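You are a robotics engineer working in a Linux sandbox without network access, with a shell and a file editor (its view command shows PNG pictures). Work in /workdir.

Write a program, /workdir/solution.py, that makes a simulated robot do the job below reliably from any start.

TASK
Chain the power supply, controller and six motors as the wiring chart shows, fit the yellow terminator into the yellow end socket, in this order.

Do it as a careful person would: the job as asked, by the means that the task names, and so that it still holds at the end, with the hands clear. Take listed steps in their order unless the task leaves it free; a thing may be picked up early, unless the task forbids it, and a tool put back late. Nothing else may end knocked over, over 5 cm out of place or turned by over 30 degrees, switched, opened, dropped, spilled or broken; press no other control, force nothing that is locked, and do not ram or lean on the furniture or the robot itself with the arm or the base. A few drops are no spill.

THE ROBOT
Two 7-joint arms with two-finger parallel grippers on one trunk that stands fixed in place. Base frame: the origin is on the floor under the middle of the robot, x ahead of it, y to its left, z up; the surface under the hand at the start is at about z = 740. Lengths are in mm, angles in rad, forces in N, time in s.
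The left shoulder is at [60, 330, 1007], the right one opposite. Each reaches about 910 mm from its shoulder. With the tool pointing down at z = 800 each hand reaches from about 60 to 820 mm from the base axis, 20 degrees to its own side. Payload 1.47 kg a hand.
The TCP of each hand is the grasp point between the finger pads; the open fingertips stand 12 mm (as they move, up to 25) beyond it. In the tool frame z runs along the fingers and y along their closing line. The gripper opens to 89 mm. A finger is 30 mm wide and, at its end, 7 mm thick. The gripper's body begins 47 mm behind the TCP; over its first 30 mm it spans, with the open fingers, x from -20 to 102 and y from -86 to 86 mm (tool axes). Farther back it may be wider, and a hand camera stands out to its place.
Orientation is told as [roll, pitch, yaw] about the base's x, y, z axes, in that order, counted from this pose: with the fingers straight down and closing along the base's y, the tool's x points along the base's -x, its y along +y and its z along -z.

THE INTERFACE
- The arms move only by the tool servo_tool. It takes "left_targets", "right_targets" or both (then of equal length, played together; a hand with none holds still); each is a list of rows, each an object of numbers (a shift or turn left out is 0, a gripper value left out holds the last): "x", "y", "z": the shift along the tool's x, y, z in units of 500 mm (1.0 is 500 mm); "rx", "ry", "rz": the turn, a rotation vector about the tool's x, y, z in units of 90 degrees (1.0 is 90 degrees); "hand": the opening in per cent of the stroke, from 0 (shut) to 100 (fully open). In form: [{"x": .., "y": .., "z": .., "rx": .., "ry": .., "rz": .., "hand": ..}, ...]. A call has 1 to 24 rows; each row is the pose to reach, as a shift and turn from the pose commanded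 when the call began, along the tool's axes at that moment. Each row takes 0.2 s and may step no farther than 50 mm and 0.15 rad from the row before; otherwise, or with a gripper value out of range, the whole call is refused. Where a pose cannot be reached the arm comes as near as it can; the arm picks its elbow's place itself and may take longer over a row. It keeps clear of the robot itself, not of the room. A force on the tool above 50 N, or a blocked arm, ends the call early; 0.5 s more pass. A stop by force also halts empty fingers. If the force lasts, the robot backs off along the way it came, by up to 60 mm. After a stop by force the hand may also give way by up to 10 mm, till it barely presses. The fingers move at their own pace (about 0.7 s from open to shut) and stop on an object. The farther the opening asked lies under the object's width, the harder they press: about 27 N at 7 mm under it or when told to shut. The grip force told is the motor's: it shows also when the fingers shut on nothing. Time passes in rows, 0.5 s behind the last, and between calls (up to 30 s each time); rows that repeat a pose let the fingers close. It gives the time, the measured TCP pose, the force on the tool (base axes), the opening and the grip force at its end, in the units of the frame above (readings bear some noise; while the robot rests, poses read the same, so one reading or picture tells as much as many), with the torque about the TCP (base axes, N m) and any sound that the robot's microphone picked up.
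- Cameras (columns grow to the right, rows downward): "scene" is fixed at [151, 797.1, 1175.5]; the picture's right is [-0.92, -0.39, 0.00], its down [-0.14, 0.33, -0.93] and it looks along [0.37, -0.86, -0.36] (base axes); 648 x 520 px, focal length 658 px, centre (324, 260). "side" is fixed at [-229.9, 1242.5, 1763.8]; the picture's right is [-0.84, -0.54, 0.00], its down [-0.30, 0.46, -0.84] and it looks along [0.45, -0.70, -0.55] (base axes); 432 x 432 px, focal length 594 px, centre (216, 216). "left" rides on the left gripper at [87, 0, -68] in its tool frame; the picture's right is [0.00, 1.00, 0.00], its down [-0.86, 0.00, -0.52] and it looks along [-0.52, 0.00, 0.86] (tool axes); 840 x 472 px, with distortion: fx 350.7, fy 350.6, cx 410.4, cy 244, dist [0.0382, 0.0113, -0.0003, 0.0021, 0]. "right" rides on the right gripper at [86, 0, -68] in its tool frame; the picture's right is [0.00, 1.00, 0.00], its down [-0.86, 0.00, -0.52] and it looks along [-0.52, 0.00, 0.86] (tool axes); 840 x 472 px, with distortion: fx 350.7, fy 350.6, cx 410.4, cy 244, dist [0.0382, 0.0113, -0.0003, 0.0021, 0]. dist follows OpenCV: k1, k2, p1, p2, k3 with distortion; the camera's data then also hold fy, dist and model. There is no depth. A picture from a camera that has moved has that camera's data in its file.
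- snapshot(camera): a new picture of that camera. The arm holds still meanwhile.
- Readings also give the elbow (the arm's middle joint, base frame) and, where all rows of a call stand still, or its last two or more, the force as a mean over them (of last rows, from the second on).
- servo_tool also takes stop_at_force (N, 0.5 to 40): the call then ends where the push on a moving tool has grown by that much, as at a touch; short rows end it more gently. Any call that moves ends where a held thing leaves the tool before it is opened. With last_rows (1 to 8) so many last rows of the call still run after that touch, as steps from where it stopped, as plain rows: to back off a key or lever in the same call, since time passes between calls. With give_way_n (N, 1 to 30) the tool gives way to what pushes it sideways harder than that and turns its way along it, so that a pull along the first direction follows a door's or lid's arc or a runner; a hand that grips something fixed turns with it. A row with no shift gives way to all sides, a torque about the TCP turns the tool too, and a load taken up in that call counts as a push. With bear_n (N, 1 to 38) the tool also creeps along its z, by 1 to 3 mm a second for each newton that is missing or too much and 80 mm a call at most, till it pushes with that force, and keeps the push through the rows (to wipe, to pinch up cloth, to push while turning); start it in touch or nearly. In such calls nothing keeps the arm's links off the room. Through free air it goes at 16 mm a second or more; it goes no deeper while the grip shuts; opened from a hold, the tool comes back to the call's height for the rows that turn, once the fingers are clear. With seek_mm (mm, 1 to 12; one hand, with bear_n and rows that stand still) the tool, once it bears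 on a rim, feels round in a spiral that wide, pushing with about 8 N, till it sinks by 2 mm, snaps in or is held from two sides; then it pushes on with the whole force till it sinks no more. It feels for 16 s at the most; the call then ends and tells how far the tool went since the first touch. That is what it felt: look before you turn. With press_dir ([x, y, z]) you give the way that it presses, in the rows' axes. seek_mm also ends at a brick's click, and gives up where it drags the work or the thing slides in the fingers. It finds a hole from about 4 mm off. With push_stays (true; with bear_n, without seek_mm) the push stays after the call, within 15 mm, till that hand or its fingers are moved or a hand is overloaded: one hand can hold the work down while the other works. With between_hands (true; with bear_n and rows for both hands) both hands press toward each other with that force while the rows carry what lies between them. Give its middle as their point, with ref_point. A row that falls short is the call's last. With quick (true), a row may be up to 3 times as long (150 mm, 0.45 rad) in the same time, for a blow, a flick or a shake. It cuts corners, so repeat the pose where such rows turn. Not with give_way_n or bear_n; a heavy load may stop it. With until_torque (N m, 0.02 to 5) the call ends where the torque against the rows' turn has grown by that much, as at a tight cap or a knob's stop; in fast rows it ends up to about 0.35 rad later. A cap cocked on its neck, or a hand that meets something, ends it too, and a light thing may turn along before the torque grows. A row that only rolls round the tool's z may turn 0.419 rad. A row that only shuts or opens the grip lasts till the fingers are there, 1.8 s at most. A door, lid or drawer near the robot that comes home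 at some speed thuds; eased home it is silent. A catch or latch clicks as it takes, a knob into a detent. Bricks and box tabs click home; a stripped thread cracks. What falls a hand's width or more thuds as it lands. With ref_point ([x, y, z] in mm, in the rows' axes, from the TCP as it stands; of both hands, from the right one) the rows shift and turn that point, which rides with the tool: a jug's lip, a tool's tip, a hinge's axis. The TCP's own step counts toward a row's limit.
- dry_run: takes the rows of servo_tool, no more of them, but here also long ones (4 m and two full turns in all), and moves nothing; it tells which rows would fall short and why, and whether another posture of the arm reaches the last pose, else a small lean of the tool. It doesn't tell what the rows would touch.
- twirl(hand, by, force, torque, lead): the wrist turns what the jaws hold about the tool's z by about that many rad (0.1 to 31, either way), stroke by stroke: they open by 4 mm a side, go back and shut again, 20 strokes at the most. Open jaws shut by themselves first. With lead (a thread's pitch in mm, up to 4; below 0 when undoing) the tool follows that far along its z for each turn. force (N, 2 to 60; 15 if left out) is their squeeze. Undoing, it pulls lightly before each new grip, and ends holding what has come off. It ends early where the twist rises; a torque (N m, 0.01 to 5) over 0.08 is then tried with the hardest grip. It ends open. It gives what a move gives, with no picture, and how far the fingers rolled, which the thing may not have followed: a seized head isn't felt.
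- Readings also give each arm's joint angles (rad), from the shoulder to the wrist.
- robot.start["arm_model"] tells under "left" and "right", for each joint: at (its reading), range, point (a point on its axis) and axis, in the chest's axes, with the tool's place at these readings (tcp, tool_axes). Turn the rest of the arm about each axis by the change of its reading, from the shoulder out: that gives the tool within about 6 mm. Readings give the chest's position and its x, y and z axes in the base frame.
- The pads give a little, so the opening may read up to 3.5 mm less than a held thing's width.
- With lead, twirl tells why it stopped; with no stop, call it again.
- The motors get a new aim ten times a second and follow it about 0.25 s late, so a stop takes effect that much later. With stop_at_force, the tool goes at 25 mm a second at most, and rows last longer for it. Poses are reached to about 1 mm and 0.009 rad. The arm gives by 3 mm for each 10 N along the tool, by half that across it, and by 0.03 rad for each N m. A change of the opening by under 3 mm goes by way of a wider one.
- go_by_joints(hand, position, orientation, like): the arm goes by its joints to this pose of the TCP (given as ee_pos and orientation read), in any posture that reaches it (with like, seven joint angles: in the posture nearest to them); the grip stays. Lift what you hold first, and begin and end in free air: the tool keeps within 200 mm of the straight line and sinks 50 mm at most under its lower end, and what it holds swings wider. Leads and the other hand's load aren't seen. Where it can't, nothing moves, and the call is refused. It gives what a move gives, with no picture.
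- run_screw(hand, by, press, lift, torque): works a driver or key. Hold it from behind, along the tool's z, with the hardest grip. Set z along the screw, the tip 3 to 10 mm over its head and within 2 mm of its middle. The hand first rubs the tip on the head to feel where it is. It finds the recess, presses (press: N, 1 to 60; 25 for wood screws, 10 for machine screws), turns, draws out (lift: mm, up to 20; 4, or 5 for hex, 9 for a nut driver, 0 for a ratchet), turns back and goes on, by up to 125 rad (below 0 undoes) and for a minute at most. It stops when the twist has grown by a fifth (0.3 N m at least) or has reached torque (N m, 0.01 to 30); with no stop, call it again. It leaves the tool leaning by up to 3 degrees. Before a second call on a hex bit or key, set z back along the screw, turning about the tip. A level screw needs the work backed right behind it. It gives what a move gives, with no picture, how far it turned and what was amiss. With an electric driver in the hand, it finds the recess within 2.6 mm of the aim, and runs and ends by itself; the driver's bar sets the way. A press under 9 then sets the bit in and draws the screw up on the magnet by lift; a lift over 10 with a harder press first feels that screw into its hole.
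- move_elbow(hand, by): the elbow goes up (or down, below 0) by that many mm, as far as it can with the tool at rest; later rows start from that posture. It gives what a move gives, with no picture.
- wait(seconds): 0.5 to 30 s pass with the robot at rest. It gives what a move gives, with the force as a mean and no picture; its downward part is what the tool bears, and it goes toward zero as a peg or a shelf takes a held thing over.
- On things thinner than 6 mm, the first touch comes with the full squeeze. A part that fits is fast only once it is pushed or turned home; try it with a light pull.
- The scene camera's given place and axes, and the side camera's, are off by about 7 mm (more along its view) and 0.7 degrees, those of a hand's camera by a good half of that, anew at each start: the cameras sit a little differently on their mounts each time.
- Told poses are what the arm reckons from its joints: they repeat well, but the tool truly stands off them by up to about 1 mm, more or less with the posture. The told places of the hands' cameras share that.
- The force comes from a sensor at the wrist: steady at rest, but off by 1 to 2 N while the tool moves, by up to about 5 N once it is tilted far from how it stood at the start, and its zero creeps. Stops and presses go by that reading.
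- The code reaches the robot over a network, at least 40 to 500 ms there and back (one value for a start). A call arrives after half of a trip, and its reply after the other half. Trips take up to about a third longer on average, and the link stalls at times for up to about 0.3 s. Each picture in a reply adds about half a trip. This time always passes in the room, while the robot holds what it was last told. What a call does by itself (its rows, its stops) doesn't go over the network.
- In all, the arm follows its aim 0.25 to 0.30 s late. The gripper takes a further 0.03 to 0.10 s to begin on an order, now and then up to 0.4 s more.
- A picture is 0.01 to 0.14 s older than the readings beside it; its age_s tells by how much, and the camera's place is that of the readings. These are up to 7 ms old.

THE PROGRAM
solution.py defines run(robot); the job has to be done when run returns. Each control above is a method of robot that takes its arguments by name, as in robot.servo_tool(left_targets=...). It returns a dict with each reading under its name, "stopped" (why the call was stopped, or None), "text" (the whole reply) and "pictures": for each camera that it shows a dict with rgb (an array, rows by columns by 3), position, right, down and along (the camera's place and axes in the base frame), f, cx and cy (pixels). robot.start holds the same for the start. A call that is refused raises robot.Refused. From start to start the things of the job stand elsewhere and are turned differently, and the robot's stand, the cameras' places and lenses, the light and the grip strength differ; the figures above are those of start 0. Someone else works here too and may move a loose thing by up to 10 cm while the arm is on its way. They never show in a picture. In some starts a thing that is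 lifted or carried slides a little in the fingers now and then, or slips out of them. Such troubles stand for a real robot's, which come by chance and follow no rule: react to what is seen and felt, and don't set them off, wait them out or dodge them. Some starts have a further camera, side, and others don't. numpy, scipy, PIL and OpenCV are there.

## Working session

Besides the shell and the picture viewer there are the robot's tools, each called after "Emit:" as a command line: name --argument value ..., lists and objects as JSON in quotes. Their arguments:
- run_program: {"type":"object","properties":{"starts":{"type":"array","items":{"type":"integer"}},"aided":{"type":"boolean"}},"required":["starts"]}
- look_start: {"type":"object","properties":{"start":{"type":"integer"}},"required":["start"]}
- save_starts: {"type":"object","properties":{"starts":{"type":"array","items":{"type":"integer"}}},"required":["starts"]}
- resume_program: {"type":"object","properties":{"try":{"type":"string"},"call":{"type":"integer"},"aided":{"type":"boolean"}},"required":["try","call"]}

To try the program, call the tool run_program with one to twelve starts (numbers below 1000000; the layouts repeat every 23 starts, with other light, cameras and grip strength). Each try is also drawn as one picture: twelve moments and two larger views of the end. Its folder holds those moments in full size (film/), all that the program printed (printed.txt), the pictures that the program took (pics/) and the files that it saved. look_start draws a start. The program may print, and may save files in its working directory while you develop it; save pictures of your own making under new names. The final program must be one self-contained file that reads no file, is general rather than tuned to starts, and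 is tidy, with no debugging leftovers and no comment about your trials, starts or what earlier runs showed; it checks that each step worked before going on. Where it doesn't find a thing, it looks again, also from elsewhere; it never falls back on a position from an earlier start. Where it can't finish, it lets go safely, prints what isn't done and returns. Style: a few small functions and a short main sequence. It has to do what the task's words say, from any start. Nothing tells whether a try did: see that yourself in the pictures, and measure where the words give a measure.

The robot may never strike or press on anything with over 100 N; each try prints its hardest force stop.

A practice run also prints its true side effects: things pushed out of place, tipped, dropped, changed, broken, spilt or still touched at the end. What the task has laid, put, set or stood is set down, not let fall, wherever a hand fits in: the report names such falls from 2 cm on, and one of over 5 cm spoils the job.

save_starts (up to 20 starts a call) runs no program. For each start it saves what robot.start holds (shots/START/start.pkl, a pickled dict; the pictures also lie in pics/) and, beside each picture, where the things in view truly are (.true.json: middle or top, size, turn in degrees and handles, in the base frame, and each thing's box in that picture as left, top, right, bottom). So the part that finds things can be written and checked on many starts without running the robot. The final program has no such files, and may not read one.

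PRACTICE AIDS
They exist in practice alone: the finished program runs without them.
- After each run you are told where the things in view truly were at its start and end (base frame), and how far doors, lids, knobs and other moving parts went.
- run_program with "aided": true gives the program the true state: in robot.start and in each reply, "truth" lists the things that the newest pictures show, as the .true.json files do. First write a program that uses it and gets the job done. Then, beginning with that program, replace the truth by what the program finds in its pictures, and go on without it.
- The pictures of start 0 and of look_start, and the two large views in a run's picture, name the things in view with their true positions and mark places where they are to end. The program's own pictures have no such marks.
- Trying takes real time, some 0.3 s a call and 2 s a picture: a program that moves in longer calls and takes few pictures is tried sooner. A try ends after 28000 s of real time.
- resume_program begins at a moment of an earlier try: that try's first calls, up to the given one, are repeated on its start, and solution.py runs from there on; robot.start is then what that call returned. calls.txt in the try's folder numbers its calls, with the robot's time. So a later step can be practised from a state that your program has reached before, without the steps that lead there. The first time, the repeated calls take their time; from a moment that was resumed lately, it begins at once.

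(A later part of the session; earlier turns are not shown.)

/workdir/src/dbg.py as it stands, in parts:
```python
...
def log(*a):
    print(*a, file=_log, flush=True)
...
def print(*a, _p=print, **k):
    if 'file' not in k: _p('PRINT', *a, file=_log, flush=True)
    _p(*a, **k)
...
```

View /workdir/v/a.png

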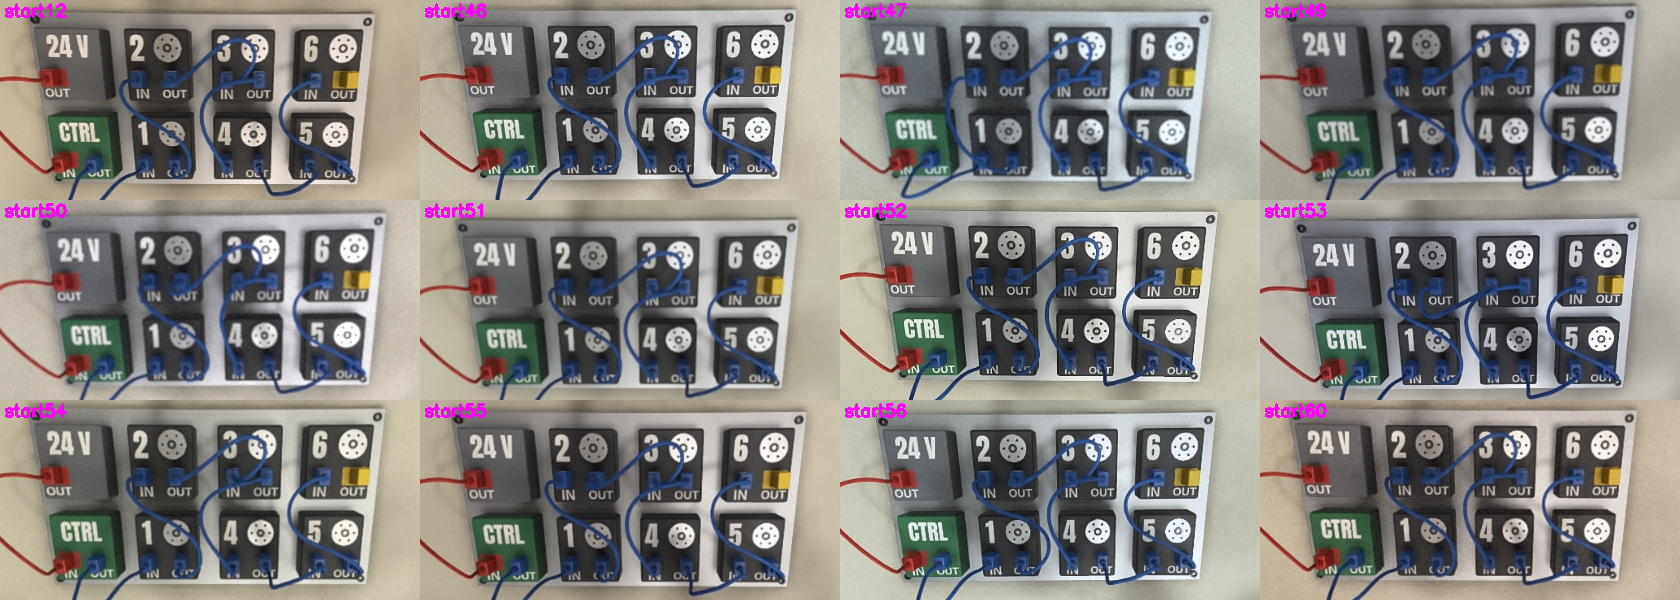

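```bash
cd /workdir; python3 - <<'EOF'
import glob,re,collections,numpy as np
pat=re.compile(r'([lr]) \((-?\d+),(-?\d+),(-?\d+)\) w[\d.]+ F(\d+) q ((?:-?\d\.\d ?){7})')
hist=collections.Counter(); low=[]
for d in sorted(glob.glob('runs/0[23]*_start*')):
    try: L=open(d+'/log.txt').read().split('\n')
    except: continue
    last={}; step=''
    for i,l in enumerate(L):
        if l.startswith('>>'): step=l[3:].split('#')[0]
        if not l.startswith('  #'): continue
        for m in pat.finditer(l):
            h=m.group(1); p=np.array([int(m.group(k)) for k in (2,3,4)]); q=list(map(float,m.group(6).split()))
            if h in last:
                if 'move_' in l and last[h][0][2]<870: low.append((d[5:],step,last[h][0],p-last[h][0],last[h][1],q,'STOP' if 'limit' in l else ''))
                if L[i+1].startswith('SEEK'): hist[(h,abs(last[h][1][5]),'STOP' if 'limit' in l else 'snap' if 'snap' in L[i+1] else 'no')]+=1
                if 'limit' in l: print('LIMIT',d,step,last[h],l[:150])
            last[h]=(p,q)
print(sorted(k+(v,) for k,v in hist.items() if k[1]<0.55 or k[2]!='snap'))
print(collections.Counter(re.sub(r'(blue|red|yellow).*','',x[1]) for x in low))
for x in low:
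    if max(abs(np.array(x[4])-x[5]))>0.45 or x[6]: print(x[0],x[1],x[2],x[3],[x[4][k] for k in (0,2,4,5)],[x[5][k] for k in (0,2,4,5)],x[6])
EOF
```

```text
LIMIT runs/024_start15 pick_up blue  (array([275,   0, 789]), [0.9, 0.1, 0.1, 2.5, -0.0, 0.5, 0.7])   #263 t572 servo l (275,-0,774) w27.6 F1 q 0.9 0.1 0.1 2.5 -0.0 0.5 0.7 stopped in row 3 (left hand): the force on the tool passed its limit a 
LIMIT runs/032_start56 plug_in left blue 1 OUT  (array([435, 108, 830]), [0.5, 0.0, 0.1, 2.6, -1.5, 0.3, -1.2])   #235 t508 move_ l (430,111,812) w12.0 F5 q -0.3 0.1 0.9 2.6 -1.5 0.4 -1.2 stopped (left hand): the force on the tool passed its limit at 62 N (t 
[('l', 0.0, 'no', 1), ('l', 0.0, 'snap', 10), ('l', 0.1, 'no', 1), ('l', 0.1, 'snap', 24), ('l', 0.2, 'snap', 7), ('l', 0.3, 'snap', 3), ('l', 0.4, 'no', 1), ('l', 0.4, 'snap', 46), ('l', 0.5, 'snap', 79), ('r', 0.1, 'snap', 2), ('r', 0.2, 'snap', 14), ('r', 0.3, 'snap', 1), ('r', 0.4, 'snap', 19), ('r', 0.5, 'snap', 62)]
Counter({'plug_in left ': 203, 'plug_in right ': 37, 'pick_up ': 27, 'take_terminator ': 2, 'put_down left ': 1, 'bring_to_sockets 1 IN ': 1, 'bring_to_sockets 3 OUT ': 1, 'bring_to_sockets 5 IN ': 1})
025_start25 plug_in right red 24V OUT  [488 165 830] [-1  0 -1] [0.5, 0.4, 1.0, 0.4] [0.1, 0.8, 0.4, 0.2] 
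025_start25 plug_in right red 24V OUT  [488 128 856] [ 0  0 -1] [-0.1, 0.9, 0.5, 0.3] [0.5, 0.3, 1.1, 0.5] 
025_start25 plug_in left red CTRL IN  [382 181 830] [0 0 0] [0.3, 0.1, -1.9, 0.2] [1.4, -1.0, -1.9, 0.6] 
025_start25 plug_in right blue 1 IN  [396  81 831] [1 0 0] [0.5, 0.4, 1.0, 0.3] [-0.2, 1.0, 0.2, 0.2] 
025_start25 plug_in left blue CTRL OUT  [386 147 831] [0 1 0] [0.2, 0.3, -1.5, 0.2] [-0.5, 1.1, -0.9, -0.1] 
025_start25 plug_in left blue 3 IN  [476   1 831] [1 0 1] [1.1, -0.4, -1.1, 0.3] [1.8, -1.0, -0.3, 0.1] 
025_start25 plug_in left blue 3 IN  [441   2 863] [ 1 -1  1] [2.1, -1.4, -0.4, 0.2] [1.9, -1.2, -0.9, 0.3] 
025_start26 plug_in left red CTRL IN  [432 182 830] [-1  0  0] [0.2, 0.1, -1.9, 0.2] [1.6, -1.3, -1.9, 0.6] 
025_start26 plug_in left red CTRL IN  [398 181 859] [0 0 0] [1.4, -1.0, -1.7, 0.7] [0.9, -0.5, -1.6, 0.4] 
025_start26 plug_in left blue CTRL OUT  [436 148 830] [ 0  0 -1] [0.3, 0.2, -1.6, 0.2] [-1.1, 1.4, -1.4, -0.1] 
025_start26 plug_in left blue 1 OUT  [435  58 830] [0 0 0] [0.7, -0.0, -1.4, 0.4] [-0.7, 1.4, -1.6, 0.7] 
025_start26 plug_in left blue 3 IN  [524   2 829] [0 1 1] [0.9, -0.2, -1.1, 0.3] [1.5, -0.9, -0.3, 0.1] 
025_start26 plug_in left blue 3 IN  [490   2 861] [ 0 -1  0] [1.8, -1.1, -0.4, 0.1] [1.6, -0.9, -0.9, 0.2] 
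025_start29 plug_in left red CTRL IN  [482 182 829] [0 1 0] [0.1, 0.2, -1.9, 0.2] [-1.2, 1.5, -1.9, 0.5] 
025_start29 plug_in left red CTRL IN  [448 182 858] [1 0 1] [-1.6, 1.9, -1.8, 0.6] [-2.1, 2.4, -1.8, 0.3] 
025_start29 plug_in left blue CTRL OUT  [486 148 830] [0 0 1] [0.4, -0.0, -1.6, 0.2] [-1.0, 1.4, -1.7, 0.6] 
025_start29 plug_in left blue 1 OUT  [486  58 830] [0 0 1] [0.7, -0.2, -1.3, 0.3] [-0.5, 1.2, -1.6, 0.7] 
025_start29 plug_in left blue 3 IN  [576   2 829] [0 0 0] [0.8, -0.3, -0.9, 0.3] [1.4, -0.8, -0.0, 0.1] 
025_start29 plug_in left blue 3 IN  [542   3 860] [ 0 -1  1] [1.6, -1.0, -0.1, 0.2] [1.3, -0.7, -0.7, 0.2] 
025_start29 plug_in left blue 4 IN  [488   2 830] [0 0 0] [0.8, -0.1, -1.2, 0.3] [-0.2, 1.0, -1.5, 0.7] 
025_start30 plug_in left red CTRL IN  [434 132 830] [ 0 -1  0] [0.6, -0.1, -1.7, 0.3] [2.0, -1.5, -1.8, 0.7] 
025_start30 plug_in left red CTRL IN  [400 131 860] [0 0 0] [1.7, -1.1, -1.6, 0.8] [0.7, -0.2, -1.5, 0.4] 
025_start30 plug_in left blue CTRL OUT  [436  99 832] [ 0 -1  0] [0.5, 0.1, -1.5, 0.3] [-0.9, 1.6, -1.7, 0.7] 
025_start30 plug_in left blue 3 IN  [528 -49 830] [0 1 0] [0.9, -0.2, -0.9, 0.4] [1.5, -0.8, -0.2, 0.2] 
025_start31 plug_in left red CTRL IN  [432 133 829] [-1 -1  0] [0.5, -0.0, -1.8, 0.3] [2.0, -1.4, -1.8, 0.7] 
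025_start31 plug_in left blue CTRL OUT  [433  98 830] [0 1 0] [0.5, 0.1, -1.5, 0.3] [-0.9, 1.6, -1.7, 0.7] 
025_start31 plug_in left blue 3 IN  [526 -48 828] [0 0 0] [0.9, -0.2, -1.0, 0.4] [1.5, -0.8, -0.2, 0.2] 
025_start31 plug_in left blue 3 IN  [492 -48 862] [ 0 -1  0] [1.7, -1.0, -0.3, 0.3] [1.4, -0.6, -0.8, 0.4] 
025_start33 plug_in left red CTRL IN  [432 232 829] [0 0 0] [-2.3, 2.4, -2.2, 0.2] [-1.8, 1.9, -2.1, 0.5] 
025_start33 plug_in left red CTRL IN  [398 232 857] [ 0 -1  0] [-2.1, 2.2, -1.9, 0.6] [-2.6, 2.7, -1.9, 0.3] 
025_start33 plug_in right blue 1 IN  [446 131 832] [ 1 -1  0] [0.5, 0.4, 0.8, 0.4] [0.0, 0.8, 0.1, 0.2] 
025_start33 plug_in left blue CTRL OUT  [436 198 831] [0 0 0] [-0.1, 0.3, -1.9, 0.1] [1.6, -1.3, -1.8, 0.5] 
025_start33 plug_in left blue CTRL OUT  [405 199 863] [0 0 0] [1.3, -1.0, -1.6, 0.6] [0.8, -0.5, -1.5, 0.3] 
025_start33 plug_in left blue 3 IN  [526  52 831] [0 0 0] [0.8, -0.2, -1.2, 0.3] [-0.4, 1.0, -1.5, 0.7] 
025_start33 plug_in left blue 4 IN  [436  52 830] [0 0 0] [0.9, -0.2, -1.3, 0.3] [2.1, -1.4, -0.6, 0.0] 
025_start33 plug_in left blue 4 IN  [404  52 862] [0 0 0] [2.6, -1.8, -0.6, 0.2] [2.8, -2.1, -1.1, 0.3] 
025_start33 plug_in left blue 4 OUT  [436  18 832] [0 1 0] [1.2, -0.4, -1.2, 0.4] [2.0, -1.2, -0.5, 0.1] 
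025_start33 plug_in left blue 4 OUT  [402  18 863] [1 0 1] [2.5, -1.6, -0.6, 0.2] [2.5, -1.7, -1.1, 0.4] 
025_start34 plug_in left red CTRL IN  [434  81 829] [-2  0  0] [0.8, -0.2, -1.6, 0.4] [2.1, -1.5, -1.3, 0.0] 
025_start34 plug_in left blue CTRL OUT  [437  49 830] [ 0 -1  0] [0.7, -0.0, -1.3, 0.4] [-0.6, 1.4, -1.6, 0.7] 
026_start23 plug_in left red CTRL IN  [382  83 831] [0 0 0] [0.7, -0.0, -1.5, 0.4] [2.1, -1.4, -1.6, 0.8] 
026_start27 plug_in left red CTRL IN  [382 131 830] [ 0  0 -1] [0.7, -0.2, -1.7, 0.4] [1.8, -1.2, -1.7, 0.7] 
026_start27 plug_in left red CTRL IN  [348 130 858] [0 1 0] [1.7, -0.9, -1.6, 0.9] [1.0, -0.3, -1.4, 0.5] 
026_start27 plug_in left blue CTRL OUT  [386  98 830] [0 0 0] [0.5, 0.2, -1.4, 0.3] [-0.6, 1.3, -0.8, 0.0] 
026_start28 plug_in left red CTRL IN  [533 132 831] [-1 -1  0] [0.6, -0.2, -1.6, 0.2] [1.4, -1.2, -1.2, -0.2] 
026_start28 plug_in left blue CTRL OUT  [535  98 830] [ 0 -1  0] [0.5, -0.0, -1.4, 0.2] [-0.6, 1.1, -1.6, 0.6] 
026_start28 plug_in left blue 1 OUT  [537   8 830] [-1  0  0] [0.6, 0.0, -1.2, 0.4] [-0.2, 0.9, -1.5, 0.7] 
026_start28 plug_in left blue 4 IN  [537 -47 830] [-1 -1  0] [0.8, -0.1, -1.0, 0.4] [1.5, -0.8, -0.2, 0.2] 
026_start35 plug_in right red 24V OUT  [436 167 829] [ 1  0 -1] [0.6, 0.3, 1.2, 0.4] [0.1, 0.8, 0.6, 0.1] 
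026_start35 plug_in left red CTRL IN  [330 182 830] [0 0 1] [0.3, 0.3, -1.6, 0.2] [-0.2, 0.7, -1.6, -0.0] 
026_start35 plug_in left red CTRL IN  [294 180 857] [ 0  0 -1] [-0.3, 1.0, -2.2, -0.4] [-0.1, 1.2, -3.0, -0.3] 
026_start35 plug_in right blue 1 IN  [347  84 832] [0 0 1] [0.7, 0.2, 0.7, 0.3] [-0.2, 1.1, -0.2, 0.2] 
026_start35 plug_in right blue 1 IN  [348  60 869] [0 1 0] [-0.6, 1.4, -0.1, 0.3] [-0.4, 1.3, 0.4, 0.4] 
026_start35 plug_in left blue CTRL OUT  [334 148 831] [0 0 0] [0.3, 0.3, -1.3, 0.2] [1.5, -0.8, -1.6, 0.7] 
026_start35 plug_in left blue CTRL OUT  [301 146 862] [0 0 0] [1.5, -0.6, -1.4, 0.9] [0.9, -0.0, -1.1, 0.6] 
026_start40 plug_in left red CTRL IN  [581  81 831] [0 0 0] [0.3, 0.1, -1.4, 0.3] [-0.4, 0.9, -1.7, 0.6] 
026_start40 plug_in left blue CTRL OUT  [585  48 830] [ 0 -1  0] [0.6, -0.1, -1.2, 0.3] [-0.2, 0.8, -1.5, 0.6] 
026_start40 bring_to_sockets 5 IN  [ 512 -119  840] [0 0 0] [0.4, 0.6, -0.5, 1.0] [0.7, 0.1, -0.1, 0.9] 
026_start42 plug_in right red 24V OUT  [487 215 830] [-1  0  0] [0.5, 0.5, 0.8, 0.3] [0.2, 0.7, 0.2, 0.2] 
026_start42 plug_in right red 24V OUT  [488 178 855] [ 0 -1  0] [0.0, 0.9, 0.3, 0.2] [0.3, 0.5, 0.9, 0.4] 
026_start42 plug_in left red CTRL IN  [381 231 831] [0 0 1] [0.2, -0.0, -2.1, 0.2] [1.0, -0.9, -1.9, 0.5] 
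026_start42 plug_in right blue 1 IN  [396 132 832] [0 0 0] [0.5, 0.5, 0.7, 0.3] [-0.0, 0.9, -0.0, 0.2] 
026_start42 plug_in left blue CTRL OUT  [383 197 832] [0 0 0] [0.1, 0.2, -1.7, 0.1] [1.3, -0.9, -1.8, 0.5] 
026_start42 plug_in left blue 1 OUT  [384 107 831] [0 0 0] [0.5, 0.1, -1.4, 0.3] [-0.6, 1.2, -0.8, 0.0] 
026_start42 plug_in left blue 1 OUT  [353 106 860] [0 0 0] [0.0, 0.8, -0.7, 0.2] [0.6, 0.1, -1.1, 0.4] 
026_start42 plug_in left blue 3 IN  [474  52 831] [ 0 -1  0] [0.7, -0.1, -1.3, 0.3] [-0.5, 1.2, -1.6, 0.7] 
026_start48 plug_in left red CTRL IN  [382 181 831] [0 0 0] [0.2, 0.2, -1.9, 0.2] [-0.7, 1.2, -2.5, -0.1] 
026_start48 plug_in right blue 1 IN  [397  82 833] [1 0 0] [0.5, 0.4, 1.0, 0.4] [-0.2, 1.0, 0.2, 0.2] 
026_start48 plug_in right blue 1 IN  [399  52 865] [ 0 -1  1] [-0.5, 1.3, 0.3, 0.3] [-0.1, 0.9, 0.8, 0.4] 
026_start48 plug_in left blue CTRL OUT  [385 147 831] [-1  1  0] [0.2, 0.3, -1.6, 0.2] [-0.6, 1.1, -1.3, -0.1] 
026_start48 plug_in left blue 3 IN  [475   2 833] [-1  0  0] [1.0, -0.3, -1.2, 0.3] [1.8, -1.1, -0.4, 0.1] 
028_start0 pick_up yellow  [ 436 -349  836] [-2  0  0] [0.1, -0.7, 1.1, 1.7] [-0.5, -0.1, 0.9, 1.5] 
028_start3 pick_up yellow  [ 488 -241  792] [-1  0  0] [-0.9, 0.8, -2.9, -1.0] [-0.6, 0.3, -2.3, -1.1] 
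028_start36 plug_in left red CTRL IN  [483 181 831] [-1  1  0] [0.3, -0.1, -1.9, 0.2] [-1.2, 1.5, -1.9, 0.5] 
028_start36 plug_in left red CTRL IN  [449 181 859] [0 0 0] [-1.6, 2.0, -1.8, 0.6] [-2.7, 3.0, -1.7, 0.2] 
028_start36 plug_in left blue CTRL OUT  [486 148 830] [0 0 0] [0.4, -0.0, -1.6, 0.2] [-1.0, 1.4, -1.7, 0.6] 
028_start36 plug_in left blue 1 OUT  [486  58 832] [1 0 0] [0.8, -0.2, -1.3, 0.3] [-0.5, 1.2, -1.6, 0.7] 
028_start36 plug_in left blue 3 IN  [576   2 832] [-1 -1  0] [0.8, -0.3, -0.9, 0.3] [1.4, -0.8, 0.0, 0.1] 
028_start36 plug_in left blue 3 IN  [541   2 864] [ 0 -1  0] [1.6, -1.0, -0.1, 0.2] [0.9, -0.3, -1.0, 0.4] 
028_start36 plug_in left blue 4 IN  [489   1 830] [0 0 0] [0.8, -0.1, -1.2, 0.4] [-0.2, 1.0, -1.5, 0.8] 
028_start36 pick_up yellow  [ 538 -249  836] [0 0 1] [-1.0, 0.8, 0.7, 1.0] [-0.3, 0.1, 1.1, 1.3] 
028_start37 plug_in left red CTRL IN  [385 132 829] [0 0 0] [0.8, -0.2, -1.7, 0.3] [1.7, -1.1, -1.7, 0.7] 
028_start37 plug_in left blue CTRL OUT  [386  99 829] [0 0 0] [0.6, 0.1, -1.5, 0.4] [-0.6, 1.3, -1.1, 0.0] 
028_start39 plug_in left red CTRL IN  [382 131 831] [0 0 0] [0.5, 0.1, -1.6, 0.3] [-0.6, 1.1, -1.3, -0.0] 
028_start39 plug_in left blue CTRL OUT  [384  98 830] [0 0 0] [0.5, 0.2, -1.5, 0.4] [-0.6, 1.3, -1.1, 0.0] 
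028_start41 plug_in right red 24V OUT  [484 166 831] [1 0 0] [0.4, 0.5, 0.9, 0.3] [0.1, 0.8, 0.4, 0.2] 
028_start41 plug_in right red 24V OUT  [487 130 857] [ 0 -1 -1] [-0.1, 0.9, 0.5, 0.2] [0.5, 0.3, 1.1, 0.5] 
028_start41 plug_in left red CTRL IN  [380 181 829] [0 0 0] [0.4, -0.0, -1.8, 0.2] [1.4, -1.0, -1.8, 0.6] 
028_start41 plug_in right blue 1 IN  [395  80 833] [1 0 0] [0.4, 0.5, 1.0, 0.3] [-0.2, 1.1, 0.3, 0.1] 
028_start41 plug_in left blue CTRL OUT  [382 147 830] [0 0 0] [0.5, 0.0, -1.6, 0.3] [-0.6, 1.1, -1.5, -0.1] 
028_start41 plug_in left blue CTRL OUT  [348 148 860] [1 0 0] [-0.7, 1.1, -1.9, -0.5] [-0.5, 1.3, -3.0, -0.3] 
028_start41 plug_in left blue 3 IN  [474   2 831] [ 0  0 -1] [1.0, -0.3, -1.2, 0.4] [1.8, -1.1, -0.5, 0.1] 
028_start43 plug_in left red CTRL IN  [434 182 832] [-1  1 -1] [0.4, -0.1, -1.9, 0.2] [1.6, -1.3, -1.8, 0.5] 
028_start43 plug_in left red CTRL IN  [400 182 860] [0 0 0] [1.4, -1.0, -1.7, 0.7] [0.8, -0.4, -1.6, 0.3] 
028_start43 plug_in right blue 1 IN  [447  79 832] [-1  0  1] [0.3, 0.5, 0.9, 0.4] [-0.2, 0.9, 0.2, 0.2] 
028_start43 plug_in left blue CTRL OUT  [436 148 830] [ 0  0 -1] [0.4, 0.0, -1.6, 0.2] [-1.1, 1.4, -1.5, -0.1] 
028_start43 plug_in left blue 1 OUT  [437  58 831] [0 1 0] [0.7, -0.0, -1.3, 0.4] [-0.7, 1.4, -1.6, 0.7] 
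028_start43 plug_in left blue 1 OUT  [402  59 862] [ 0 -1  0] [-1.0, 1.8, -1.5, 0.7] [-1.6, 2.3, -1.3, 0.5] 
028_start43 plug_in left blue 3 IN  [528   1 830] [0 1 0] [0.9, -0.2, -1.1, 0.3] [1.5, -0.9, -0.2, 0.1] 
028_start43 plug_in left blue 3 IN  [493   2 862] [1 0 0] [1.8, -1.1, -0.3, 0.2] [1.5, -0.9, -0.8, 0.3] 
028_start43 plug_in left blue 4 IN  [438   2 830] [0 0 1] [1.0, -0.3, -1.2, 0.4] [2.0, -1.2, -0.4, 0.1] 
028_start43 plug_in left blue 4 IN  [405   3 862] [0 0 0] [2.4, -1.5, -0.5, 0.2] [2.2, -1.4, -1.0, 0.4] 
028_start44 plug_in left red CTRL IN  [481 181 831] [0 0 0] [0.2, 0.0, -1.9, 0.2] [-1.2, 1.5, -1.9, 0.5] 
028_start44 plug_in left red CTRL IN  [449 181 858] [0 0 1] [-1.6, 1.9, -1.8, 0.6] [-2.2, 2.5, -1.7, 0.3] 
028_start44 plug_in left blue CTRL OUT  [484 148 832] [0 0 0] [0.4, -0.0, -1.6, 0.2] [-1.0, 1.5, -1.7, 0.6] 
028_start44 plug_in left blue 1 OUT  [485  58 831] [-1  0  1] [0.7, -0.2, -1.3, 0.3] [-0.5, 1.2, -1.6, 0.7] 
028_start44 plug_in left blue 3 IN  [576   3 830] [0 0 0] [0.8, -0.3, -0.9, 0.3] [1.4, -0.8, -0.0, 0.1] 
028_start44 plug_in left blue 3 IN  [543   2 862] [1 0 0] [1.6, -1.0, -0.1, 0.2] [1.3, -0.7, -0.6, 0.2] 
028_start44 plug_in left blue 4 IN  [487   2 832] [-1  0 -1] [0.8, -0.1, -1.2, 0.4] [-0.2, 1.0, -1.5, 0.7] 
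028_start45 plug_in right red 24V OUT  [489 166 828] [-1  0  0] [0.4, 0.4, 0.9, 0.3] [0.1, 0.8, 0.4, 0.2] 
028_start45 plug_in right red 24V OUT  [489 126 853] [0 0 0] [-0.1, 0.9, 0.5, 0.3] [0.2, 0.5, 1.0, 0.4] 
028_start45 plug_in left red CTRL IN  [383 181 830] [0 0 0] [0.3, 0.1, -1.8, 0.2] [1.4, -1.0, -1.8, 0.6] 
028_start45 plug_in right blue 1 IN  [398  82 831] [-1  0  0] [0.4, 0.4, 1.0, 0.3] [-0.2, 1.0, 0.2, 0.2] 
028_start45 plug_in left blue CTRL OUT  [386 147 830] [0 0 0] [0.2, 0.3, -1.5, 0.2] [-0.6, 1.1, -1.0, -0.1] 
028_start45 plug_in left blue 3 IN  [476   1 829] [0 1 0] [1.0, -0.3, -1.1, 0.3] [1.8, -1.0, -0.3, 0.1] 
028_start45 plug_in left blue 3 IN  [442   2 860] [1 0 1] [2.1, -1.3, -0.4, 0.2] [1.9, -1.1, -0.9, 0.3] 
028_start5 plug_in left blue 1 OUT  [536   8 829] [0 0 0] [0.9, -0.3, -1.0, 0.3] [1.5, -0.9, -0.1, 0.1] 
028_start5 plug_in left blue 1 OUT  [502   8 861] [0 0 0] [1.8, -1.1, -0.2, 0.2] [1.5, -0.9, -0.7, 0.2] 
028_start5 plug_in left blue 1 OUT  [535   8 831] [1 0 0] [0.5, 0.2, -1.2, 0.4] [-0.2, 0.9, -1.5, 0.7] 
028_start6 plug_in left red CTRL IN  [482 182 832] [ 0  0 -1] [0.1, 0.1, -1.9, 0.2] [-1.2, 1.5, -1.9, 0.5] 
028_start6 plug_in left blue CTRL OUT  [485 148 828] [1 0 1] [0.4, -0.0, -1.7, 0.2] [-1.0, 1.4, -1.7, 0.6] 
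028_start6 pick_up yellow  [ 535 -248  836] [ 0  0 -1] [-1.0, 0.8, 0.7, 1.0] [-0.4, 0.2, 1.1, 1.3] 
032_start12 plug_in left red CTRL IN  [333 182 830] [0 0 0] [0.2, 0.3, -1.6, 0.2] [-0.3, 0.7, -1.4, -0.1] 
032_start12 plug_in left red CTRL IN  [332 182 852] [ 1 -1  0] [-0.5, 1.0, -1.9, -0.4] [-0.4, 1.1, -2.9, -0.2] 
032_start12 plug_in left red CTRL IN  [330 181 829] [-1  1  0] [-0.5, 1.2, -2.9, -0.2] [-0.5, 1.0, -1.7, -0.3] 
032_start12 plug_in left red CTRL IN  [298 181 859] [ 0  0 -1] [-0.5, 1.0, -2.0, -0.6] [-0.2, 1.1, -3.0, -0.3] 
032_start12 plug_in right blue 1 IN  [348  84 834] [ 0  0 -1] [0.7, 0.2, 0.7, 0.3] [-0.3, 1.1, -0.3, 0.2] 
032_start12 plug_in left blue CTRL OUT  [336 147 830] [-1 -1  0] [0.5, 0.1, -1.4, 0.3] [-0.1, 0.8, -0.8, 0.0] 
032_start12 plug_in left blue CTRL OUT  [331 146 830] [0 1 0] [0.2, 0.5, -1.2, 0.2] [1.6, -0.9, -1.6, 0.8] 
032_start12 plug_in right red 24V OUT  [437 166 831] [0 0 0] [0.6, 0.4, 1.0, 0.3] [0.1, 0.8, 0.4, 0.2] 
032_start12 plug_in left red CTRL IN  [333 181 829] [0 0 1] [0.2, 0.2, -1.5, 0.2] [1.2, -0.7, -1.7, 0.6] 
032_start49 plug_in left red CTRL IN  [434 180 832] [0 1 0] [0.1, 0.3, -1.9, 0.2] [1.6, -1.3, -1.9, 0.6] 
032_start49 plug_in left red CTRL IN  [400 182 859] [0 0 0] [1.4, -1.0, -1.7, 0.7] [0.9, -0.5, -1.6, 0.4] 
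032_start49 plug_in left blue CTRL OUT  [434 146 830] [-1  1  0] [0.3, 0.2, -1.6, 0.2] [-1.0, 1.4, -1.4, -0.1] 
032_start49 plug_in left blue 1 OUT  [435  58 830] [0 0 0] [0.7, -0.0, -1.4, 0.4] [-0.7, 1.4, -1.6, 0.8] 
032_start49 plug_in left blue 3 IN  [526   1 831] [-1  0  0] [0.9, -0.2, -1.1, 0.3] [1.5, -0.9, -0.2, 0.1] 
032_start49 plug_in left blue 3 IN  [492   0 861] [0 1 0] [1.8, -1.1, -0.3, 0.2] [1.6, -0.9, -0.8, 0.3] 
032_start50 plug_in left red CTRL IN  [384 132 832] [-1  0 -1] [0.7, -0.1, -1.7, 0.3] [1.7, -1.1, -1.7, 0.7] 
032_start50 plug_in right blue 1 IN  [397  32 832] [0 0 1] [0.4, 0.4, 1.0, 0.4] [-0.5, 1.2, 0.3, 0.2] 
032_start50 plug_in left blue CTRL OUT  [385  98 831] [0 0 0] [0.8, -0.1, -1.5, 0.4] [2.0, -1.3, -1.6, 0.7] 
032_start51 plug_in left red CTRL IN  [530 132 831] [0 0 0] [0.3, 0.1, -1.6, 0.2] [-0.7, 1.2, -1.8, 0.6] 
032_start51 plug_in left blue CTRL OUT  [534  98 829] [0 0 0] [0.5, -0.0, -1.4, 0.2] [-0.6, 1.1, -1.6, 0.6] 
032_start51 plug_in left blue 1 OUT  [537   8 830] [-1 -1 -1] [0.6, 0.0, -1.2, 0.4] [-0.1, 0.9, -1.5, 0.7] 
032_start52 plug_in left red CTRL IN  [481 182 831] [1 0 0] [0.1, 0.2, -1.9, 0.2] [-1.2, 1.5, -1.9, 0.5] 
032_start52 plug_in left red CTRL IN  [449 183 860] [ 0 -1 -1] [-1.6, 1.9, -1.7, 0.6] [-2.3, 2.6, -1.7, 0.3] 
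032_start52 plug_in left blue CTRL OUT  [485 148 830] [0 1 0] [0.4, -0.0, -1.6, 0.2] [1.7, -1.4, -1.5, -0.2] 
032_start52 plug_in left blue 1 OUT  [487  58 830] [0 0 1] [0.7, -0.2, -1.3, 0.3] [-0.5, 1.2, -1.6, 0.7] 
032_start52 plug_in left blue 3 IN  [576   3 831] [0 0 0] [0.9, -0.3, -0.9, 0.3] [1.4, -0.8, -0.0, 0.1] 
032_start52 plug_in left blue 3 IN  [542   2 862] [0 0 0] [1.6, -1.0, -0.1, 0.2] [1.3, -0.7, -0.6, 0.2] 
032_start52 plug_in left blue 4 IN  [486   2 831] [ 0  0 -1] [0.8, -0.2, -1.2, 0.4] [-0.2, 1.0, -1.5, 0.7] 
032_start53 plug_in left red CTRL IN  [434 132 830] [0 0 0] [0.5, -0.0, -1.7, 0.3] [2.0, -1.5, -1.8, 0.7] 
032_start53 plug_in left blue CTRL OUT  [435  99 830] [0 0 1] [0.5, 0.1, -1.5, 0.3] [-0.9, 1.6, -1.7, 0.7] 
032_start53 plug_in left blue 3 IN  [524 -48 829] [0 0 1] [0.9, -0.2, -1.0, 0.4] [1.5, -0.8, -0.3, 0.2] 
032_start54 plug_in left red CTRL IN  [432 131 830] [0 0 1] [0.3, 0.2, -1.7, 0.3] [-1.0, 1.5, -1.7, -0.1] 
032_start54 plug_in left blue CTRL OUT  [436  98 830] [0 0 0] [0.5, 0.1, -1.5, 0.3] [-0.9, 1.5, -1.6, 0.7] 
032_start54 plug_in left blue CTRL OUT  [400  97 862] [0 0 0] [-1.2, 2.0, -1.6, 0.8] [-1.9, 2.6, -1.4, 0.5] 
032_start54 plug_in left blue 3 IN  [527 -48 830] [-1  0  0] [0.9, -0.2, -1.0, 0.4] [1.5, -0.8, -0.2, 0.2] 
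032_start54 plug_in left blue 3 IN  [491 -48 860] [ 0 -1  0] [1.7, -1.0, -0.3, 0.3] [1.4, -0.7, -0.8, 0.4] 
032_start55 pick_up yellow  [ 438 -347  836] [0 0 0] [0.2, -0.8, 1.1, 1.7] [-0.3, -0.3, 1.0, 1.5] 
032_start56 plug_in left red CTRL IN  [433 231 830] [-1  0  0] [0.4, -0.3, -2.2, 0.2] [1.4, -1.2, -2.0, 0.5] 
032_start56 plug_in left red CTRL IN  [399 231 858] [-1  0 -1] [1.1, -0.9, -1.8, 0.6] [0.5, -0.4, -1.8, 0.2] 
032_start56 plug_in right blue 1 IN  [448 131 832] [ 0  0 -1] [0.4, 0.5, 0.6, 0.4] [-0.0, 0.8, 0.0, 0.3] 
032_start56 plug_in left blue CTRL OUT  [435 197 830] [-1  0  0] [-0.0, 0.3, -1.9, 0.1] [1.6, -1.3, -1.8, 0.5] 
032_start56 plug_in left blue CTRL OUT  [400 197 860] [0 0 0] [1.3, -1.0, -1.7, 0.7] [0.7, -0.4, -1.6, 0.3] 
032_start56 plug_in left blue 1 OUT  [435 108 830] [ -5   3 -18] [0.5, 0.1, -1.5, 0.3] [-0.3, 0.9, -1.5, 0.4] STOP
032_start56 plug_in left blue 3 IN  [525  51 831] [0 0 0] [0.8, -0.2, -1.3, 0.3] [-0.4, 1.0, -1.6, 0.6] 
032_start56 plug_in left blue 4 IN  [437  52 830] [0 0 1] [0.9, -0.2, -1.3, 0.4] [2.1, -1.4, -0.5, 0.0] 
032_start56 plug_in left blue 4 IN  [402  52 862] [0 0 0] [2.6, -1.8, -0.5, 0.1] [2.8, -2.0, -1.0, 0.3] 
032_start56 plug_in left blue 4 OUT  [436  18 831] [0 0 0] [1.0, -0.2, -1.2, 0.4] [2.0, -1.2, -0.5, 0.1] 
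032_start60 plug_in left red CTRL IN  [383 132 831] [0 0 0] [0.3, 0.2, -1.6, 0.3] [-0.6, 1.1, -1.5, 0.0] 
032_start60 plug_in left red CTRL IN  [350 134 858] [-1  0  0] [-0.6, 1.1, -1.9, -0.5] [-0.5, 1.2, -2.6, -0.3] 
032_start60 plug_in left blue CTRL OUT  [385  98 830] [0 0 0] [0.6, 0.1, -1.5, 0.3] [2.0, -1.3, -1.6, 0.7] 
```

```bash
cd /workdir/src; wc -l *.py; cat mk.sh; cat c_rig.py
```

```text
   112 a_geom.py
   275 b_see.py
   223 b_see_v4.py
   238 b_see_v5.py
   250 b_see_v6.py
   101 c_rig.py
   516 d_job.py
   322 d_job_v1.py
   377 d_job_v2.py
   460 d_job_v3.py
   435 d_job_v4.py
   477 d_job_v5.py
   485 d_job_v6.py
    90 dbg.py
    12 e10.py
    18 e11.py
     9 e12.py
    32 e7.py
     7 e8.py
    19 e9.py
    33 x_drop.py
    20 x_fault.py
    19 x_test.py
    35 x_test2.py
    32 x_test3.py
  4597 total
#!/bin/bash
cd /workdir/src; cat a_geom.py b_see.py c_rig.py "$@" > ../solution.py; python3 -c "import ast;ast.parse(open('/workdir/solution.py').read())"
# ---------------------------------------------------------------- moving

class Rig:
    """The robot, with what it holds and what it has learnt of the board."""

    def __init__(self, robot):
        self.robot, self.reading = robot, robot.start
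        self.mount = {hand: np.eye(4) for hand in SIDE}
        self.board = None
        self.holds = {}
        self.plugged = set()
        self.sounds = ""
        self.picks = []

    def call(self, control, **arguments):
        try:
            self.reading = getattr(self.robot, control)(**arguments)
        except self.robot.Refused as refusal:
            raise OutOfReach(f"{control} was refused: {refusal}")
        self.sounds += " ".join(line for line in self.reading["text"].splitlines() if line.startswith("heard"))
        lost = [hand for hand in self.holds if self.opening(hand) < THICK - 3]
        for hand in lost:
            del self.holds[hand]
        if lost:
            raise Slip(f"the plug slipped out of the {lost[0]} hand")

    def at(self, hand):
        axes = Rotation.from_euler("xyz", self.reading[hand + "_orientation"]).as_matrix() @ DOWN
        return pose(self.reading[hand + "_ee_pos"], axes)

    def over_board(self, hand):
        """The tool's position in the board frame."""
        return carry(np.linalg.inv(self.board), self.at(hand)[:3, 3])

    def opening(self, hand):
        return self.reading[hand + "_opening"]

    def look(self, hand):
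        return View(self.robot.snapshot(camera=hand)["pictures"][hand], self.mount[hand])

    def on_board(self, x, y, z, heading=0.0, lean=0.0):
        return self.board @ pose((x, y, z), facing(heading, lean))

    def path(self, hand, goal):
        """The straight way to a pose as a function of 0..1; the wrist rolls the way that its joint allows."""
        start, (*_, twist, bend, wrist) = self.at(hand), self.reading[hand + "_joint angles"]
        now = wrapped(heading_of(start), outward(hand, start[:3, 3]) + SIDE[hand] * np.degrees(wrist + twist * np.cos(bend)))
        roll = wrapped(heading_of(goal), -40 * SIDE[hand]) - now
        rest = Rotation.from_matrix(start[:3, :3].T @ turn(Z, -roll) @ goal[:3, :3]).as_rotvec()
        return lambda part: pose(start[:3, 3] + part * (goal[:3, 3] - start[:3, 3]),
                                 turn(Z, part * roll) @ start[:3, :3] @ Rotation.from_rotvec(part * rest).as_matrix())

    def play(self, poses, opening=None, **options):
        """Run one row for each of the poses {hand: [pose]}."""
        grip = {} if opening is None else {"hand": min(100.0, 100 * opening / STROKE)}
        for hand, way in poses.items():
            steps = [np.linalg.inv(self.at(hand)) @ goal for goal in way]
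            rows = [(*step[:3, 3] / 500, *Rotation.from_matrix(step[:3, :3]).as_rotvec(degrees=True) / 90) for step in steps]
            options[hand + "_targets"] = [dict(zip(("x", "y", "z", "rx", "ry", "rz"), map(float, row)), **grip) for row in rows]
        self.call("servo_tool", **options)

    def move(self, goals, speed=1.0, **options):
        """Bring the hands to their goals {hand: pose} together, starting and ending softly."""
        paths = {hand: self.path(hand, goal) for hand, goal in goals.items()}
        tenths = [np.linalg.inv(path(0)) @ path(0.1) for path in paths.values()]
        rows = 2 + 16 / speed * max(max(np.linalg.norm(step[:3, 3]) / 48, angle_of(step) / 8.2) for step in tenths)
        calls = int(np.ceil(rows / 24))
        eased = 0.5 - 0.5 * np.cos(np.linspace(0, np.pi, int(np.ceil(rows / calls)) + 1)[1:])
        for done in range(calls):
            self.play({hand: [path((done + part) / calls) for part in eased] for hand, path in paths.items()}, **options)
            stopped = self.reading["stopped"]
            misses = [np.linalg.inv(path((done + 1) / calls)) @ self.at(hand) for hand, path in paths.items()]
            for hand in goals:
                self.raise_elbow(hand)
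            if stopped:
                raise Setback(f"a move was cut short: {stopped}")
            if any(np.linalg.norm(miss[:3, 3]) > 15 or angle_of(miss) > 8 for miss in misses):
                raise OutOfReach("a move fell short")

    def raise_elbow(self, hand):
        """Swing the elbow back on top when it has drifted sideways."""
        x, y = carry(self.at(hand), WRIST)[:2] - SHOULDER[hand]
        if abs((self.reading[hand + "_elbow"][:2] - SHOULDER[hand]) @ (-y, x)) > 70 * np.hypot(x, y):
            self.call("move_elbow", hand=hand, by=200)

    def bend_wrist(self, hand):
        """Swing the elbow outward if the wrist is nearly straight, where the arm cannot press steadily."""
        if abs(self.reading[hand + "_joint angles"][5]) < 0.4:
            self.call("move_elbow", hand=hand, by=-25)

    def swing_to(self, hand, goal):
        """Go by the joints to a pose in free air, ending in an easy posture."""
        self.call("go_by_joints", hand=hand, position=goal[:3, 3].tolist(), like=EASY_POSTURE,
                  orientation=Rotation.from_matrix(goal[:3, :3] @ DOWN).as_euler("xyz").tolist())

    def grip(self, hand, opening):
        self.holds.pop(hand, None)
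        self.play({hand: [self.at(hand)]}, opening)
        return self.opening(hand)
```

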